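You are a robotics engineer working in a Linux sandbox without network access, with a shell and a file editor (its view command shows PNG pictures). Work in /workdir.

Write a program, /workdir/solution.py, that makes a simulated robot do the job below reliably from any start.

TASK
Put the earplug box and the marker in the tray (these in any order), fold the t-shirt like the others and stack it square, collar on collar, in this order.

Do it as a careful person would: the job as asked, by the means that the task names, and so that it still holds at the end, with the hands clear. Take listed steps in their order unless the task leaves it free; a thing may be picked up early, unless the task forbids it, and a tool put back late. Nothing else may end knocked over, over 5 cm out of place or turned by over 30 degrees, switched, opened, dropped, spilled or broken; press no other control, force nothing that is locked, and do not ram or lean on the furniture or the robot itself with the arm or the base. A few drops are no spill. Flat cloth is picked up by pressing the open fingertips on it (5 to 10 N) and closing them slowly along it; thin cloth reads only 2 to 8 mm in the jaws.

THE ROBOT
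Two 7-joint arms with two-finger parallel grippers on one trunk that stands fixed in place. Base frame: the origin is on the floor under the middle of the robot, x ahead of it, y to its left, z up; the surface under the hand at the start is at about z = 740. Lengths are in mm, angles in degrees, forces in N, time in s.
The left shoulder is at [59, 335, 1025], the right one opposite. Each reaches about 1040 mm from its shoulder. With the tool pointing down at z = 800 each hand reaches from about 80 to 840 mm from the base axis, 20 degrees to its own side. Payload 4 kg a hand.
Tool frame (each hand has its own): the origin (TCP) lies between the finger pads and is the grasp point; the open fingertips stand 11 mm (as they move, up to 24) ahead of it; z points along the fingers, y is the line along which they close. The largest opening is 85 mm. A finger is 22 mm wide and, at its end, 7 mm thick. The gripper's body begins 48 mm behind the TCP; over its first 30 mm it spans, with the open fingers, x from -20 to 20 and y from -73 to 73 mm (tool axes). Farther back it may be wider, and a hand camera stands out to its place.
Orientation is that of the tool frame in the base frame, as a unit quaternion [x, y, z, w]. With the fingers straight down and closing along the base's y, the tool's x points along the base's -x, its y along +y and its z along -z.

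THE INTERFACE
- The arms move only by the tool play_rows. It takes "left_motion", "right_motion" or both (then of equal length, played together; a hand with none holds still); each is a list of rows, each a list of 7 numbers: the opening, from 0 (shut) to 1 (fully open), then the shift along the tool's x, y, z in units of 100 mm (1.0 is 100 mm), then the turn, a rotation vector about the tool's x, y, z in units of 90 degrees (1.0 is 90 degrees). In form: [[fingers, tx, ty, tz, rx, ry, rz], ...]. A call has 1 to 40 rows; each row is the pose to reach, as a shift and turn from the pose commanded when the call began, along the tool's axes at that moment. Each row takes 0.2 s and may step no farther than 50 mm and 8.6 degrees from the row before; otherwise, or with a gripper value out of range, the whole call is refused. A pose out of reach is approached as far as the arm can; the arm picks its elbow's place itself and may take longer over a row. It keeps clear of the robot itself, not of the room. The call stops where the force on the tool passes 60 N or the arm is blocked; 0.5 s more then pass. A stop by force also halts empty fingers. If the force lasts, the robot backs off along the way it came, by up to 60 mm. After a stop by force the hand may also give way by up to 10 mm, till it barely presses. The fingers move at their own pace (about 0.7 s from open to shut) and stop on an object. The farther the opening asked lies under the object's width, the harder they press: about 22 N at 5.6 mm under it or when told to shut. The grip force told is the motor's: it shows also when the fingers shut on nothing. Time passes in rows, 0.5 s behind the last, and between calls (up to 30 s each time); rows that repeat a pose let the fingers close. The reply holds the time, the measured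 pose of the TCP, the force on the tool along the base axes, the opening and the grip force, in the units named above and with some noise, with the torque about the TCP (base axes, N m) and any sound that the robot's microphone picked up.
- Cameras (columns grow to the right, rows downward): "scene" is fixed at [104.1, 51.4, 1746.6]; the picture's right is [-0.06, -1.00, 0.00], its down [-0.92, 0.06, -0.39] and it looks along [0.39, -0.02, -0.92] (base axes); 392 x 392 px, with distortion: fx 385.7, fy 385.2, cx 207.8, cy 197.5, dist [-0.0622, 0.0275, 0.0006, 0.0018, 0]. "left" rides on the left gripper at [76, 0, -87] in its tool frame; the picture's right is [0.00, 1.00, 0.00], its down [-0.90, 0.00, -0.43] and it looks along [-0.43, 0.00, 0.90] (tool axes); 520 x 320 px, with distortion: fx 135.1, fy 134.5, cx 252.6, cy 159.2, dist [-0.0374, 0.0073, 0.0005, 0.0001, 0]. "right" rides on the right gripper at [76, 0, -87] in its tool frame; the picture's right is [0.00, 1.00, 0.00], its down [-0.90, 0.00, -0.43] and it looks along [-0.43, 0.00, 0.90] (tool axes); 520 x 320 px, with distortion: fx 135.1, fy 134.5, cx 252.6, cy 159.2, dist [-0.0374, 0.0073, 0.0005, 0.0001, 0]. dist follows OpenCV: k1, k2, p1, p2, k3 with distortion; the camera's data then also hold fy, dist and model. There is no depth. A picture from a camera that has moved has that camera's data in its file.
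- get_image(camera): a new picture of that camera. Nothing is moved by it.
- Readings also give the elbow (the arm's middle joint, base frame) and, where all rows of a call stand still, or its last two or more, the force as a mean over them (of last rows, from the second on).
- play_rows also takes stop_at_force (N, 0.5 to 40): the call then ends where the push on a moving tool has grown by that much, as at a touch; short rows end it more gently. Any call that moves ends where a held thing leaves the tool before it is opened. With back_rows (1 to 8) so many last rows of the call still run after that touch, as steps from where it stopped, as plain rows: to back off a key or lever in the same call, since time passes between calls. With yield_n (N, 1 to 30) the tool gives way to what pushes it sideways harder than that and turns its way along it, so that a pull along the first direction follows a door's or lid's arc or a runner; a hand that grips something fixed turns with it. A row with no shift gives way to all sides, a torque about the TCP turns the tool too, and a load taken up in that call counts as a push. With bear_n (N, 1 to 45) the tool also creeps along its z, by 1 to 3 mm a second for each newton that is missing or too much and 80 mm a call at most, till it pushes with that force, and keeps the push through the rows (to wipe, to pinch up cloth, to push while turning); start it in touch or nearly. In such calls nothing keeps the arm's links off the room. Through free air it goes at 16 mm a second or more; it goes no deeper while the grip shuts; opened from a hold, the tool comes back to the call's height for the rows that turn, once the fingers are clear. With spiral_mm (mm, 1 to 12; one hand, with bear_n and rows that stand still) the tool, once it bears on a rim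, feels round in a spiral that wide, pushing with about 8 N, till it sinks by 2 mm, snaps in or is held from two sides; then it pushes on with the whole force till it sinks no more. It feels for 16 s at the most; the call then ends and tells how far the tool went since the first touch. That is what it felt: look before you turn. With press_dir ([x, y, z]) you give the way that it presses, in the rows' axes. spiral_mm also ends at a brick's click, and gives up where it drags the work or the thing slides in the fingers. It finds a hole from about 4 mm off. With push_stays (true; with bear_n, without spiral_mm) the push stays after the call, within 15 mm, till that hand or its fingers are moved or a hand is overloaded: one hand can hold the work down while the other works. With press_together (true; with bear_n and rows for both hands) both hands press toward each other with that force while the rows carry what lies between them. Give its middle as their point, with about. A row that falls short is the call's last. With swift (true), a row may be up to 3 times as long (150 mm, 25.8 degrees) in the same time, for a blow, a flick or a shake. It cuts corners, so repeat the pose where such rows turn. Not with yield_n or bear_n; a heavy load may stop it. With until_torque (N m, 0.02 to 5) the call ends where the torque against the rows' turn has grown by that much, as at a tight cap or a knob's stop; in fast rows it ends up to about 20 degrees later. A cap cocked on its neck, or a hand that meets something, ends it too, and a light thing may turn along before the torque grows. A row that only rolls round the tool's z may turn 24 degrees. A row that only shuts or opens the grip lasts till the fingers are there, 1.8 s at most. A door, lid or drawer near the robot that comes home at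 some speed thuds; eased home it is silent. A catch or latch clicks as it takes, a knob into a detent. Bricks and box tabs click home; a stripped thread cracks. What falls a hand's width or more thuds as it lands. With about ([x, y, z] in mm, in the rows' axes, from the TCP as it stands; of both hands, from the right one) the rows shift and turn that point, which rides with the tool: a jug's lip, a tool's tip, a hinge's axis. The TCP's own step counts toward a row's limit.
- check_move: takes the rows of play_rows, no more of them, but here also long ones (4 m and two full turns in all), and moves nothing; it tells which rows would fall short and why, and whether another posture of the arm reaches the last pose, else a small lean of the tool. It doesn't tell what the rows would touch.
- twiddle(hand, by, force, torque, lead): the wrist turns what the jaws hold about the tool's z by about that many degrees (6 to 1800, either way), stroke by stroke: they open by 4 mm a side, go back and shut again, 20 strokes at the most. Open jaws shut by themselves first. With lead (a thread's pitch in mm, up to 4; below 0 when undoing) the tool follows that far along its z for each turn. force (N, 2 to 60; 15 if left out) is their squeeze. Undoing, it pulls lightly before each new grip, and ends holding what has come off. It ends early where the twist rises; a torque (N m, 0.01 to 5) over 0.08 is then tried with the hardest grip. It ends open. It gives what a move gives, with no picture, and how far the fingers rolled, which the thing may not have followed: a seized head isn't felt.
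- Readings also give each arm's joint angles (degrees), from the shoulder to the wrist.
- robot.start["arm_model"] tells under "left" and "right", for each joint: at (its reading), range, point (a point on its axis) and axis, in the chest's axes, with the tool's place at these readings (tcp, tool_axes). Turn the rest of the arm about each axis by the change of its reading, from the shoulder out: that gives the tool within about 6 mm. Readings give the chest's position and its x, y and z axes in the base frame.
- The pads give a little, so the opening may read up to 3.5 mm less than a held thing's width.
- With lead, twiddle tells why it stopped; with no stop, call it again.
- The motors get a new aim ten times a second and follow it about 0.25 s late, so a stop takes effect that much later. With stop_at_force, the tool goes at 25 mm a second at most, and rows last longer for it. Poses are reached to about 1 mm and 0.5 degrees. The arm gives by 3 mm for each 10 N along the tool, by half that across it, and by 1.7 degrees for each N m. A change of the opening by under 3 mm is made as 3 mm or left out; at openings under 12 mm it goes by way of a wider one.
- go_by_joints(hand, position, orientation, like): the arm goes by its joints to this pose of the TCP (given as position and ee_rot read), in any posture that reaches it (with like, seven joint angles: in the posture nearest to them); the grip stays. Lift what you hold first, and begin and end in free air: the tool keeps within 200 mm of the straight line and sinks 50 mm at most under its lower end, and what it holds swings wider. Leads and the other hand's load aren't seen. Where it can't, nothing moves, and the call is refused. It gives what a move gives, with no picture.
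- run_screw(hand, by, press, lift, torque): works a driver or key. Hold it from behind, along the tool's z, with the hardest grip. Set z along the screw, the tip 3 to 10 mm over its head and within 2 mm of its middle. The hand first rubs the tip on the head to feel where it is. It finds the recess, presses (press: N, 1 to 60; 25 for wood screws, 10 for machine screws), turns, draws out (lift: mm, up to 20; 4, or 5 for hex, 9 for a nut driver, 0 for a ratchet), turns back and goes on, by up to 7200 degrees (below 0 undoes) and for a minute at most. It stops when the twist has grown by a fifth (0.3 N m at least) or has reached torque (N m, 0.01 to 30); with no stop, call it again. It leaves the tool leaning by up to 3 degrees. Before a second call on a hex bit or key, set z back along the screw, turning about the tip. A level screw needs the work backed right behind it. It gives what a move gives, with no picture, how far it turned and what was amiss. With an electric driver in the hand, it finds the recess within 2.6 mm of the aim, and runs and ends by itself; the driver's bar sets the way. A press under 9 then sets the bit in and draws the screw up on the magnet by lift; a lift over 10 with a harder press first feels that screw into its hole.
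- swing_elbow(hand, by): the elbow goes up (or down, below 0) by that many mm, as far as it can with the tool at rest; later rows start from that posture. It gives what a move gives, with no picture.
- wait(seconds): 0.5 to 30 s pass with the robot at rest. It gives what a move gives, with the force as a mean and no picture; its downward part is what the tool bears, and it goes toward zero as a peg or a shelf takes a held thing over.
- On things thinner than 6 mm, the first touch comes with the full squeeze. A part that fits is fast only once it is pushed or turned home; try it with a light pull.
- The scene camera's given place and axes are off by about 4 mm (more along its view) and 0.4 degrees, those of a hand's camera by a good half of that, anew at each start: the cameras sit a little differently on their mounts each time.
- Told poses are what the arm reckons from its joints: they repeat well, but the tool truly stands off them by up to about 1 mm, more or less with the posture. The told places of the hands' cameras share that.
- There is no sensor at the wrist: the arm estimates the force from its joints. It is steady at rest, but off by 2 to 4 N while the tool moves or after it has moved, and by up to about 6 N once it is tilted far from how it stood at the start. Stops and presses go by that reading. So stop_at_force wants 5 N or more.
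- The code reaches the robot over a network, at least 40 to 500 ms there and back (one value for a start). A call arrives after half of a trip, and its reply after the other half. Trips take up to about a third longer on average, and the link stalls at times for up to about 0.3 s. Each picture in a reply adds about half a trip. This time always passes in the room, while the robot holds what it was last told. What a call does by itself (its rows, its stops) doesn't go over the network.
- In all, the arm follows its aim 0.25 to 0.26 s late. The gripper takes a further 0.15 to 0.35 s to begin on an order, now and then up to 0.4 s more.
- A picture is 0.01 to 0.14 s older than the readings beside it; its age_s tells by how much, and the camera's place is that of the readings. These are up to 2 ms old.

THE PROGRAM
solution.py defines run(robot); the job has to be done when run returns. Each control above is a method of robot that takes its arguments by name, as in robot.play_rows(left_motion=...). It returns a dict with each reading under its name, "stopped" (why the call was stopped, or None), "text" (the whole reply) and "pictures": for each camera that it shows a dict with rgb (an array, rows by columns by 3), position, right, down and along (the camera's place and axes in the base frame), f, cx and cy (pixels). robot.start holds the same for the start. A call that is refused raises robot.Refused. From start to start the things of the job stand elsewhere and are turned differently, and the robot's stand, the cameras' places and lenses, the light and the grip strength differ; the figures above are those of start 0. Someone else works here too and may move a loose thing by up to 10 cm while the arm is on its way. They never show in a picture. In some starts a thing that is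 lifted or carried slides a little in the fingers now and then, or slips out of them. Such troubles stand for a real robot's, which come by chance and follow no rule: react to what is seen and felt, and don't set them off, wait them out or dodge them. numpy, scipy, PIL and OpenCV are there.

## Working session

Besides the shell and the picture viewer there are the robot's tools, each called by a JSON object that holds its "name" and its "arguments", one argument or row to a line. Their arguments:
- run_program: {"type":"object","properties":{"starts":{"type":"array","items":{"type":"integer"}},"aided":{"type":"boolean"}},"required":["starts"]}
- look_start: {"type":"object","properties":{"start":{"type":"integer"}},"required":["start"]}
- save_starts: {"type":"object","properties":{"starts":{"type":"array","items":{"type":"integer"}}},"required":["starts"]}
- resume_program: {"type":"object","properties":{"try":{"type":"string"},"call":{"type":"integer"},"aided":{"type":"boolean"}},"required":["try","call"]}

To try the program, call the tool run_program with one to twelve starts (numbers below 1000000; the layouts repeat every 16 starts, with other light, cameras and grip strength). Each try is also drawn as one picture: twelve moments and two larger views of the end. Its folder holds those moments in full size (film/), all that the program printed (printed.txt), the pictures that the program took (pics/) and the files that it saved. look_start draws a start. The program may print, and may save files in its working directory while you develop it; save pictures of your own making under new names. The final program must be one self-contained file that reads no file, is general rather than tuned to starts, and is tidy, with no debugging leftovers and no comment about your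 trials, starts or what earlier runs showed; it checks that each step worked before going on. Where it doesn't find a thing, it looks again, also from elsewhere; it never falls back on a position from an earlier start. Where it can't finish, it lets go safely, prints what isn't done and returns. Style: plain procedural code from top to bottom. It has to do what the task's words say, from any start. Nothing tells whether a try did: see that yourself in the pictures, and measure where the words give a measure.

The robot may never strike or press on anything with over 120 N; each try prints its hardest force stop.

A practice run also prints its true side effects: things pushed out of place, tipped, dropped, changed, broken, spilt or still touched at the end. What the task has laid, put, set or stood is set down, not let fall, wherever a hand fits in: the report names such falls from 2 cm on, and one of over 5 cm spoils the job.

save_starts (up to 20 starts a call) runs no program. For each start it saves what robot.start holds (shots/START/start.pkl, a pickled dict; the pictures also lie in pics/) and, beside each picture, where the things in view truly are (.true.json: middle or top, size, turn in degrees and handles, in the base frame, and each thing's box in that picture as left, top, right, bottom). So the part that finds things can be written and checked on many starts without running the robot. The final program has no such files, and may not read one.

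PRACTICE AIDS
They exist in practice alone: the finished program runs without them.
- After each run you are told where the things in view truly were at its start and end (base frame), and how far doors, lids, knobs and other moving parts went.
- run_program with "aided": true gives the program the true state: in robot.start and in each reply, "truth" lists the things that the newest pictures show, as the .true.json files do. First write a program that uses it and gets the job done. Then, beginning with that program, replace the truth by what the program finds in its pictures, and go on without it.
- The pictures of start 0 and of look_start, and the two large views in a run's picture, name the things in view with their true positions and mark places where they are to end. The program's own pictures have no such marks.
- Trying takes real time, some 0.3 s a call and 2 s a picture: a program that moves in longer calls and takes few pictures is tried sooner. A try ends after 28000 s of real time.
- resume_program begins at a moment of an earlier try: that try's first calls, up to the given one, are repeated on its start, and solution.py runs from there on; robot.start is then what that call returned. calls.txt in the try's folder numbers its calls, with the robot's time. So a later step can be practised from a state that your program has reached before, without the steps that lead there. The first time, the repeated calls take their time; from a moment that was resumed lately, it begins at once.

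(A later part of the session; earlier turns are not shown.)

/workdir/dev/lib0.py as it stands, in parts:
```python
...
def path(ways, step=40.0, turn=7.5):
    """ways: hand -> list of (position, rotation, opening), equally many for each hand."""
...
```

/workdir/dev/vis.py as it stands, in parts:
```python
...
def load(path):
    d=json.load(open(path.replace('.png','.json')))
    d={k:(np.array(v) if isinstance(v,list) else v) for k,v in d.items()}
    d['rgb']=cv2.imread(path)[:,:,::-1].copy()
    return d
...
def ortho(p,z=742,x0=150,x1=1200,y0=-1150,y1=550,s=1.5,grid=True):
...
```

{"name": "run_program", "arguments": {
  "starts": [1,0],
  "aided": true
}}

```text
start 1: the program ran to its end; ended at 86 s after 41 calls; force stops 0; side effects: none; picture: runs/004_start1/film.png
truly, at the start (base frame, mm): earplug box middle [321.0, 70.0, 751.0], turned -39.0 degrees; tray inside top [381.0, 245.0, 744.0], turned -95.0 degrees; marker middle [447.0, 79.0, 749.0], turned 16.0 degrees; red t-shirt middle [694.0, -223.0, 742.0], its own corners (two of the hem, then the upper outer ends) [[370.0, -526.0, 742.0], [292.0, -35.0, 742.0], [817.0, 163.0, 741.0], [930.0, -552.0, 741.0]], the middle of its top edge [1003.0, -174.0, 742.0], 100% lying open; tray middle [381.0, 245.0, 755.0], turned -95.0 degrees
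truly, at the end (base frame, mm): earplug box middle [383.0, 271.0, 755.0], turned -5.0 degrees; tray inside top [381.0, 245.0, 744.0], turned -95.0 degrees; marker middle [379.0, 222.0, 753.0], turned -5.0 degrees; red t-shirt middle [694.0, -219.0, 748.0], its own corners (two of the hem, then the upper outer ends) [[376.0, -339.0, 756.0], [353.0, -213.0, 758.0], [874.0, -255.0, 755.0], [866.0, -132.0, 757.0]], the middle of its top edge [1001.0, -172.0, 742.0], 51% lying open; tray middle [381.0, 245.0, 755.0], turned -95.0 degrees; folded red t-shirt middle [709.0, -737.0, 769.0], turned -88.0 degrees; folded red t-shirt middle [715.0, -732.0, 750.0], turned -91.0 degrees
0] w84.9
#27   truth {'centre': [686.0, -177.0, 745.0], 'corners': [[291.0, -43.0, 742.0], [350.0, -381.0, 743.0], [1015.0, -298.0, 749.0], [804.0, 169.0, 742.0]], 'top_z': 773.0, 'own_corners': [[374.0, -344.0, 756.0], [291.0, -43.0, 742.0], [815.0, 161.0, 741.0], [865.0, -136.0, 761.0]], 'lies_open': 0.77, 'neck': [1002.0, -176.0, 742.0]}
#28 t=58.9 real 4 n=11  | l [331, 101, 900, -81, 4, -25] e[1, 1, 0] F[-1, 0, 0] w85.2 | r [751, -201, 950, 20, 25, 5] e[1, -1, 0] F[2, 1, 1] w85.2
#29 t=63.0 real 14 n=12  | r [784, 147, 751, 41, 23, 21] e[-1, 1, 1] F[2, 2, 0] w36.0 | l [323, -48, 750, -81, 4, -25] e[1, -1, 1] F[0, 0, -1] w36.0
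#30 t=66.6 real 56 n=11  | r [803, 141, 747, 41, 23, 21] e[7, 7, -4] F[0, 3, 8] w4.0 | l [340, -49, 746, -81, 4, -25] e[0, -4, -4] F[-1, 0, 7] w3.1
#31 t=70.2 real 58 n=10  | l [356, -130, 824, -81, 4, -24] e[2, 1, -4] F[0, 0, -1] w2.8 | r [826, -57, 902, 18, 20, 11] e[-1, -1, -9] F[2, 0, 0] w3.7
#32   truth {'centre': [690.0, -194.0, 761.0], 'corners': [[315.0, -151.0, 750.0], [351.0, -375.0, 744.0], [1014.0, -295.0, 748.0], [962.0, -28.0, 748.0]], 'top_z': 914.0, 'own_corners': [[376.0, -339.0, 756.0], [343.0, -125.0, 809.0], [848.0, -53.0, 899.0], [865.0, -132.0, 761.0]], 'lies_open': 0.58, 'neck': [1001.0, -172.0, 742.0]}
#33 t=73.8 real 52 n=10  | l [367, -219, 760, -81, 4, -25] e[-1, -1, 0] F[-1, 0, 0] w2.8 | r [857, -245, 762, -6, 18, 2] e[1, -1, 2] F[2, 2, 2] w4.0
#35   truth {'centre': [694.0, -219.0, 748.0], 'corners': [[317.0, -168.0, 753.0], [351.0, -376.0, 743.0], [1014.0, -295.0, 748.0], [975.0, -51.0, 749.0]], 'top_z': 775.0, 'own_corners': [[376.0, -339.0, 756.0], [352.0, -212.0, 751.0], [875.0, -254.0, 756.0], [867.0, -135.0, 758.0]], 'lies_open': 0.51, 'neck': [1001.0, -172.0, 742.0]}
#36 t=77.9 real 41 n=6  | l [371, -238, 849, -81, 4, -24] e[0, 0, -1] F[1, 0, 0] w36.0 | r [859, -263, 848, -6, 18, 2] e[0, 1, -2] F[2, 1, 2] w36.0
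#37 t=80.7 real 4 n=5  | r [750, -400, 950, 20, 25, 0] e[0, 0, 0] F[2, 1, 1] w85.2
#38 t=83.9 real 3 n=11  | l [401, 0, 1000, -90, 0, 0] e[1, 0, 0] F[-1, 0, -2] w85.2 | r [601, -400, 1001, 90, 0, 0] e[1, 0, 1] F[1, 1, 0] w84.9
#41   truth {'centre': [694.0, -219.0, 748.0], 'corners': [[317.0, -168.0, 754.0], [351.0, -376.0, 743.0], [1014.0, -295.0, 748.0], [975.0, -51.0, 749.0]], 'top_z': 776.0, 'own_corners': [[376.0, -339.0, 756.0], [353.0, -213.0, 758.0], [874.0, -255.0, 755.0], [866.0, -132.0, 757.0]], 'lies_open': 0.51, 'neck': [1001.0, -172.0, 742.0]}
wall clock 1798251506.082878

start 0: the program ran to its end; ended at 67 s after 41 calls; force stops 0; side effects: none; picture: runs/004_start0/film.png
truly, at the start (base frame, mm): earplug box middle [374.0, 43.0, 751.0], turned -43.0 degrees; tray inside top [455.0, 256.0, 744.0], turned -96.0 degrees; marker middle [580.0, 36.0, 749.0], turned 4.0 degrees; red t-shirt middle [744.0, -223.0, 742.0], its own corners (two of the hem, then the upper outer ends) [[420.0, -526.0, 742.0], [342.0, -35.0, 742.0], [867.0, 163.0, 741.0], [980.0, -552.0, 741.0]], the middle of its top edge [1053.0, -174.0, 742.0], 100% lying open; tray middle [455.0, 256.0, 755.0], turned -96.0 degrees
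truly, at the end (base frame, mm): earplug box middle [458.0, 281.0, 755.0], turned -5.0 degrees; tray inside top [455.0, 256.0, 744.0], turned -96.0 degrees; marker middle [453.0, 234.0, 753.0], turned -6.0 degrees; red t-shirt middle [741.0, -213.0, 747.0], its own corners (two of the hem, then the upper outer ends) [[421.0, -346.0, 754.0], [394.0, -57.0, 742.0], [913.0, -230.0, 768.0], [919.0, -133.0, 757.0]], the middle of its top edge [1051.0, -176.0, 742.0], 57% lying open; tray middle [455.0, 256.0, 755.0], turned -96.0 degrees; folded red t-shirt middle [708.0, -731.0, 769.0], turned -85.0 degrees; folded red t-shirt middle [714.0, -725.0, 750.0], turned -88.0 degrees
] w85.0
#27   truth {'centre': [736.0, -180.0, 745.0], 'corners': [[341.0, -46.0, 742.0], [402.0, -389.0, 754.0], [1069.0, -292.0, 743.0], [855.0, 166.0, 742.0]], 'top_z': 775.0, 'own_corners': [[420.0, -346.0, 753.0], [341.0, -46.0, 742.0], [866.0, 158.0, 741.0], [917.0, -132.0, 758.0]], 'lies_open': 0.77, 'neck': [1053.0, -179.0, 742.0]}
#28 t=47.9 real 3 n=11  | l [330, 101, 899, -81, 4, -25] e[0, 1, -1] F[0, 0, 2] w85.0 | r [752, -200, 950, 20, 25, 5] e[2, 0, 0] F[1, 0, -1] w85.0
#29 t=51.1 real 7 n=12  | r [834, 146, 751, 42, 30, 27] e[-1, 0, 0] F[1, 1, -1] w35.5 | l [371, -48, 749, -81, 4, -25] e[-2, -1, 1] F[0, -2, 0] w35.9
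#30 t=53.9 real 60 n=11  | r [854, 140, 749, 42, 30, 27] e[8, 8, -2] F[-2, 0, 6] w3.9 | l [390, -50, 746, -81, 4, -25] e[1, -5, -4] F[-3, 1, 8] w0.0
#31 t=56.8 real 37 n=10  | l [404, -130, 823, -81, 4, -25] e[0, 1, -5] F[0, 1, 0] w0.0 | r [876, -57, 903, 18, 28, 14] e[-1, -2, -8] F[0, 1, -1] w3.1
#32   truth {'centre': [739.0, -193.0, 756.0], 'corners': [[356.0, -43.0, 742.0], [403.0, -389.0, 754.0], [1068.0, -289.0, 743.0], [1006.0, -20.0, 749.0]], 'top_z': 902.0, 'own_corners': [[421.0, -346.0, 754.0], [356.0, -43.0, 742.0], [889.0, -47.0, 891.0], [916.0, -129.0, 758.0]], 'lies_open': 0.64, 'neck': [1051.0, -176.0, 742.0]}
#33 t=59.6 real 41 n=10  | l [418, -218, 760, -81, 4, -25] e[0, 0, 0] F[0, 2, 1] w0.0 | r [908, -243, 762, -6, 27, 3] e[1, 1, 2] F[0, 1, 1] w3.1
#35   truth {'centre': [742.0, -213.0, 748.0], 'corners': [[385.0, -65.0, 742.0], [403.0, -388.0, 754.0], [1068.0, -289.0, 743.0], [1019.0, -42.0, 746.0]], 'top_z': 787.0, 'own_corners': [[421.0, -346.0, 754.0], [394.0, -57.0, 743.0], [919.0, -231.0, 761.0], [920.0, -135.0, 757.0]], 'lies_open': 0.57, 'neck': [1051.0, -176.0, 742.0]}
#36 t=61.7 real 23 n=6  | l [421, -238, 850, -81, 4, -25] e[0, 0, 0] F[1, 0, 0] w35.9 | r [909, -264, 848, -6, 26, 3] e[-1, 0, -2] F[0, 0, -1] w35.9
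#37 t=63.6 real 10 n=6  | r [749, -399, 949, 20, 25, 0] e[-1, 1, -1] F[0, 1, -1] w85.0
#38 t=66.5 real 3 n=11  | l [400, 0, 1001, -90, 0, 0] e[0, 0, 1] F[0, -1, -1] w85.0 | r [601, -400, 1001, 90, 0, 0] e[1, 0, 1] F[0, 0, 0] w85.0
#41   truth {'centre': [741.0, -213.0, 747.0], 'corners': [[385.0, -65.0, 742.0], [403.0, -388.0, 754.0], [1068.0, -289.0, 743.0], [1019.0, -42.0, 745.0]], 'top_z': 775.0, 'own_corners': [[421.0, -346.0, 754.0], [394.0, -57.0, 742.0], [913.0, -230.0, 768.0], [919.0, -133.0, 757.0]], 'lies_open': 0.57, 'neck': [1051.0, -176.0, 742.0]}
wall clock 1798251353.1130886
```

```bash
cd /workdir; for s in 1 0; do grep -v truth runs/004_start$s/printed.txt | head -26| cut -c1-220; done; grep wall runs/004_start*/printed.txt; cat > dev/show.py <<'E'
import sys,glob,os; sys.path.insert(0,'/workdir/dev')
from vis import *
# usage: show.py run cols item...   item = 041_scene (raw) or o:039_left (top-down), f:03 film
run=glob.glob('/workdir/runs/'+sys.argv[1]+'*')[0]; cols=int(sys.argv[2]); ims=[]
box=dict(x0=230,x1=1080,y0=-750,y1=250,s=1.6)
z=746
for it in sys.argv[3:]:
    if it.startswith('box='):
        v=[float(a) for a in it[4:].split(',')]; box=dict(zip(('x0','x1','y0','y1','s'),v)); continue
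    if it.startswith('z='): z=float(it[2:]); continue
    if it.startswith('run='): run=glob.glob('/workdir/runs/'+it[4:]+'*')[0]; continue
    if it.startswith('o:'): im=ortho(load(f'{run}/pics/{it[2:]}.png'),z=z,**box)
    elif it.startswith('f:'): im=cv2.imread(glob.glob(f'{run}/film/{it[2:]}*')[0])
    else: im=cv2.imread(f'{run}/pics/{it}.png')
    cv2.putText(im,it,(5,im.shape[0]-6),0,.45,(255,255,255)); ims.append(im)
H=max(i.shape[0] for i in ims);W=max(i.shape[1] for i in ims)
ims=[cv2.resize(i,None,fx=min(H/i.shape[0],W/i.shape[1]),fy=min(H/i.shape[0],W/i.shape[1]),interpolation=cv2.INTER_CUBIC)[:H,:W] for i in ims]
ims=[np.pad(i,((0,H-i.shape[0]),(0,W-i.shape[1]),(0,0))) for i in ims]
while len(ims)%cols: ims.append(ims[0]*0)
cv2.imwrite('/tmp/s.png',np.vstack([np.hstack(ims[r:r+cols]) for r in range(0,len(ims),cols)]))
E
ls runs/004_start1/pics/*.png | xargs -n1 basename | tr '\n' ' '
```

```text
wall clock 1798251011.720791
#1 t=3.0 real 2 n=11  | l [321, 70, 743, -129, 0, 0] e[0, 0, 0] F[0, -1, -1] w76.3
#2 t=5.2 real 2 n=1  | l [322, 70, 743, -129, 0, 0] e[1, 0, 0] F[-1, 0, 0] w54.2
#3 t=8.3 real 4 n=11  | l [382, 269, 749, -95, 0, 0] e[-1, 1, 0] F[2, 0, 0] w54.2
#4 t=9.9 real 1 n=1  | l [383, 268, 749, -95, 0, 0] e[0, 0, 0] F[0, 1, 0] w65.1
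#5 t=11.5 real 1 n=3  | l [383, 268, 851, -95, 0, 0] e[0, 0, 1] F[0, -2, -1] w65.1
#6 t=15.1 real 3 n=13  | l [447, 79, 742, -164, 0, 0] e[0, 0, -1] F[0, 1, 0] w39.7
#7 t=16.7 real 1 n=1  | l [447, 79, 744, -164, 0, 0] e[0, 0, 1] F[-2, 0, 1] w17.7
#8 t=19.7 real 4 n=10  | l [378, 223, 749, -185, 0, 0] e[-1, 0, 0] F[0, 1, -1] w17.7
#9 t=21.3 real 1 n=1  | l [379, 223, 749, -185, 0, 0] e[0, 0, 0] F[0, 1, 0] w28.5
#10 t=22.8 real 1 n=3  | l [379, 223, 849, -185, 0, 0] e[0, 0, -1] F[-1, -1, -1] w28.5
#11 t=26.4 real 3 n=12  | l [401, -1, 1000, -90, 0, 0] e[1, -1, 0] F[-1, 1, 0] w85.2 | r [599, -400, 1000, 90, 0, 0] e[-1, 0, 0] F[2, 1, 1] w85.2
#15 t=31.8 real 4 n=13  | r [650, -480, 951, 0, 25, -5] e[0, 0, 1] F[0, -1, 2] w85.2
#16 t=35.8 real 6 n=15  | r [895, -546, 749, -23, 27, -12] e[0, -1, 0] F[1, 0, 1] w36.3 | l [395, -505, 751, -81, 6, -38] e[0, 0, 0] F[0, 0, 0] w36.9
#17 t=39.0 real 32 n=11  | r [909, -534, 749, -23, 27, -12] e[7, -5, -1] F[-2, -2, 8] w3.7 | l [413, -510, 749, -81, 6, -39] e[0, -7, -2] F[-2, 1, 8] w4.0
#18 t=42.6 real 34 n=10  | l [399, -415, 823, -81, 6, -38] e[0, 1, -6] F[1, 1, 0] w3.7 | r [871, -339, 903, 0, 22, -4] e[-1, 2, -8] F[3, 0, 0] w3.7
#20 t=46.3 real 37 n=10  | l [386, -328, 760, -81, 6, -38] e[1, 0, 0] F[0, 0, 3] w3.7 | r [842, -151, 761, 24, 18, 4] e[0, 1, 1] F[2, 1, 1] w3.7
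#23 t=49.9 real 60 n=6  | l [382, -309, 851, -81, 6, -38] e[0, 0, 1] F[2, 0, 2] w35.6 | r [838, -133, 849, 24, 18, 4] e[0, -1, -1] F[2, 2, 0] w35.6
#24 t=52.8 real 5 n=10  | l [399, 0, 1000, -90, 0, 0] e[-1, 0, 0] F[0, 2, -1] w85.2 | r [599, -399, 1001, 90, 0, 0] e[-1, 1, 1] F[1, 0, 0] w84.9
#28 t=58.9 real 4 n=11  | l [331, 101, 900, -81, 4, -25] e[1, 1, 0] F[-1, 0, 0] w85.2 | r [751, -201, 950, 20, 25, 5] e[1, -1, 0] F[2, 1, 1] w85.2
#29 t=63.0 real 14 n=12  | r [784, 147, 751, 41, 23, 21] e[-1, 1, 1] F[2, 2, 0] w36.0 | l [323, -48, 750, -81, 4, -25] e[1, -1, 1] F[0, 0, -1] w36.0
#30 t=66.6 real 56 n=11  | r [803, 141, 747, 41, 23, 21] e[7, 7, -4] F[0, 3, 8] w4.0 | l [340, -49, 746, -81, 4, -25] e[0, -4, -4] F[-1, 0, 7] w3.1
#31 t=70.2 real 58 n=10  | l [356, -130, 824, -81, 4, -24] e[2, 1, -4] F[0, 0, -1] w2.8 | r [826, -57, 902, 18, 20, 11] e[-1, -1, -9] F[2, 0, 0] w3.7
#33 t=73.8 real 52 n=10  | l [367, -219, 760, -81, 4, -25] e[-1, -1, 0] F[-1, 0, 0] w2.8 | r [857, -245, 762, -6, 18, 2] e[1, -1, 2] F[2, 2, 2] w4.0
#36 t=77.9 real 41 n=6  | l [371, -238, 849, -81, 4, -24] e[0, 0, -1] F[1, 0, 0] w36.0 | r [859, -263, 848, -6, 18, 2] e[0, 1, -2] F[2, 1, 2] w36.0
#37 t=80.7 real 4 n=5  | r [750, -400, 950, 20, 25, 0] e[0, 0, 0] F[2, 1, 1] w85.2
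wall clock 1798251011.9294176
#1 t=2.6 real 2 n=10  | l [374, 43, 742, -133, 0, 0] e[0, 0, -1] F[1, 0, 0] w75.3
#2 t=4.5 real 2 n=1  | l [374, 42, 744, -133, 0, 0] e[0, -1, 1] F[0, 0, 2] w54.2
#3 t=7.8 real 3 n=13  | l [457, 280, 748, -96, 0, 0] e[0, 1, -1] F[1, -2, 0] w54.2
#4 t=9.1 real 2 n=1  | l [458, 278, 750, -96, 0, 0] e[1, -1, 1] F[0, -1, 0] w65.1
#5 t=10.4 real 1 n=3  | l [457, 280, 850, -96, 0, 0] e[0, 1, 0] F[1, 0, -2] w65.1
#6 t=13.8 real 3 n=14  | l [580, 36, 742, -176, 0, 0] e[0, 0, -1] F[0, 0, 0] w39.4
#7 t=15.2 real 4 n=1  | l [580, 36, 743, -176, 0, 0] e[0, 0, 0] F[1, 0, -1] w17.6
#8 t=18.3 real 4 n=12  | l [454, 235, 749, -186, 0, 0] e[1, 0, 0] F[1, 0, 0] w17.6
#9 t=19.6 real 1 n=1  | l [453, 234, 749, -186, 0, 0] e[0, 0, 0] F[0, 1, 0] w28.5
#10 t=20.8 real 2 n=3  | l [451, 234, 850, -186, 0, 0] e[-1, 0, 0] F[0, 0, -1] w28.5
#11 t=23.8 real 3 n=12  | l [401, -1, 1000, -90, 0, 0] e[1, -1, 0] F[1, 1, 0] w85.0 | r [599, -400, 1000, 90, 0, 0] e[-1, 0, 0] F[0, 1, 0] w85.0
#15 t=27.5 real 3 n=13  | r [650, -480, 951, 0, 25, -5] e[0, 0, 1] F[0, 0, 0] w85.0
#16 t=31.3 real 8 n=15  | r [944, -545, 751, -23, 37, -16] e[0, 0, 0] F[0, 1, 0] w35.9 | l [448, -505, 751, -81, 7, -44] e[3, 0, -1] F[0, 0, 0] w35.5
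#17 t=34.1 real 25 n=11  | r [960, -534, 748, -24, 37, -16] e[9, -5, -3] F[-2, -1, 6] w3.9 | l [466, -513, 751, -81, 7, -45] e[0, -11, 0] F[-3, 1, 6] w4.7
#18 t=36.9 real 24 n=10  | l [449, -413, 822, -81, 7, -44] e[0, 2, -7] F[-2, 0, 0] w4.3 | r [921, -340, 905, 0, 31, -5] e[-1, 1, -6] F[1, 0, 0] w3.9
#20 t=39.8 real 26 n=10  | l [435, -329, 760, -81, 7, -45] e[0, 0, 0] F[1, -2, 0] w4.3 | r [891, -152, 760, 24, 26, 6] e[-1, 0, 0] F[0, 0, -1] w3.9
#23 t=41.9 real 17 n=6  | l [431, -309, 849, -81, 7, -45] e[-1, 0, -1] F[0, 0, -1] w36.3 | r [889, -133, 849, 24, 26, 6] e[0, -1, -1] F[0, 1, -1] w35.9
#24 t=44.6 real 3 n=10  | l [400, 0, 1002, -90, 0, 0] e[0, 0, 2] F[0, -1, -2] w85.0 | r [600, -402, 999, 90, 0, 0] e[0, -2, -1] F[-1, 2, 0] w85.0
#28 t=47.9 real 3 n=11  | l [330, 101, 899, -81, 4, -25] e[0, 1, -1] F[0, 0, 2] w85.0 | r [752, -200, 950, 20, 25, 5] e[2, 0, 0] F[1, 0, -1] w85.0
#29 t=51.1 real 7 n=12  | r [834, 146, 751, 42, 30, 27] e[-1, 0, 0] F[1, 1, -1] w35.5 | l [371, -48, 749, -81, 4, -25] e[-2, -1, 1] F[0, -2, 0] w35.9
#30 t=53.9 real 60 n=11  | r [854, 140, 749, 42, 30, 27] e[8, 8, -2] F[-2, 0, 6] w3.9 | l [390, -50, 746, -81, 4, -25] e[1, -5, -4] F[-3, 1, 8] w0.0
#31 t=56.8 real 37 n=10  | l [404, -130, 823, -81, 4, -25] e[0, 1, -5] F[0, 1, 0] w0.0 | r [876, -57, 903, 18, 28, 14] e[-1, -2, -8] F[0, 1, -1] w3.1
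#33 t=59.6 real 41 n=10  | l [418, -218, 760, -81, 4, -25] e[0, 0, 0] F[0, 2, 1] w0.0 | r [908, -243, 762, -6, 27, 3] e[1, 1, 2] F[0, 1, 1] w3.1
#36 t=61.7 real 23 n=6  | l [421, -238, 850, -81, 4, -25] e[0, 0, 0] F[1, 0, 0] w35.9 | r [909, -264, 848, -6, 26, 3] e[-1, 0, -2] F[0, 0, -1] w35.9
#37 t=63.6 real 10 n=6  | r [749, -399, 949, 20, 25, 0] e[-1, 1, -1] F[0, 1, -1] w85.0
runs/004_start0/printed.txt:wall clock 1798251011.9294176
runs/004_start0/printed.txt:wall clock 1798251353.1130886
runs/004_start1/printed.txt:wall clock 1798251011.720791
runs/004_start1/printed.txt:wall clock 1798251506.082878
000_left.png 000_right.png 000_scene.png 016_left.png 017_right.png 018_scene.png 025_scene.png 027_right.png 028_left.png 032_left.png 033_right.png 034_scene.png 041_scene.png 043_right.png 044_left.png 050_left.png 051_right.png 052_scene.png 
```

View /workdir/runs/004_start1/film.png

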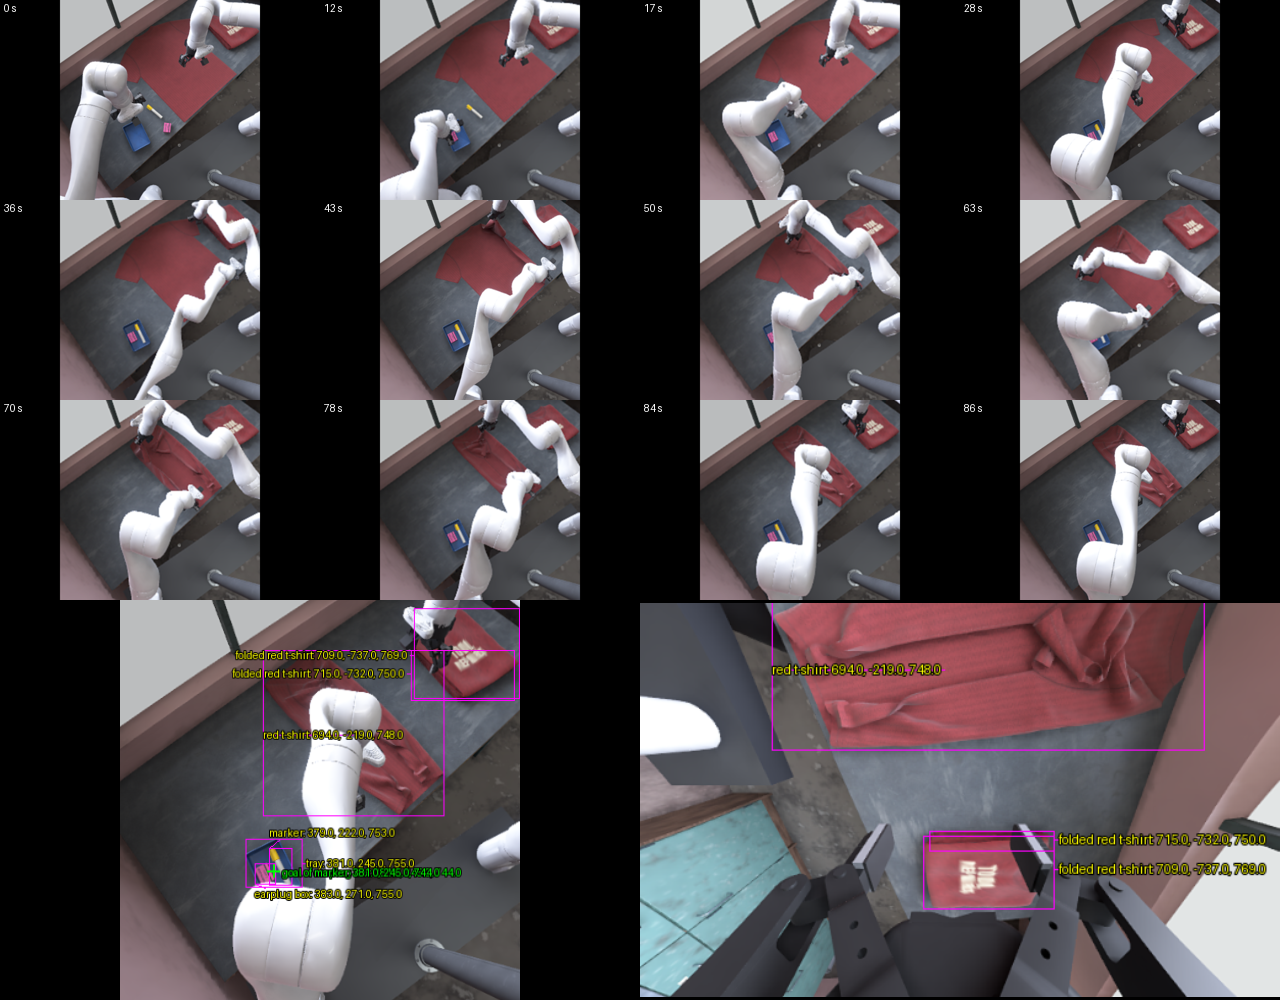

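```bash
cd /workdir; python3 dev/show.py 004_start1 3 box=230,1080,-550,100,1.2 o:032_left o:050_left o:051_right 027_right 028_left 044_left; cp /tmp/s.png /tmp/s1.png;  python3 dev/show.py 004_start0 3 box=280,1130,-550,100,1.2 o:032_left o:050_left o:051_right
```

```text
Traceback (most recent call last):
  File "/workdir/dev/show.py", line 12, in <module>
    if it.startswith('o:'): im=ortho(load(f'{run}/pics/{it[2:]}.png'),z=z,**box)
                                     ~~~~^^^^^^^^^^^^^^^^^^^^^^^^^^^^
  File "/workdir/dev/vis.py", line 3, in load
    d=json.load(open(path.replace('.png','.json')))
                ~~~~^^^^^^^^^^^^^^^^^^^^^^^^^^^^^^
FileNotFoundError: [Errno 2] No such file or directory: '/workdir/runs/004_start0/pics/032_left.json'
```

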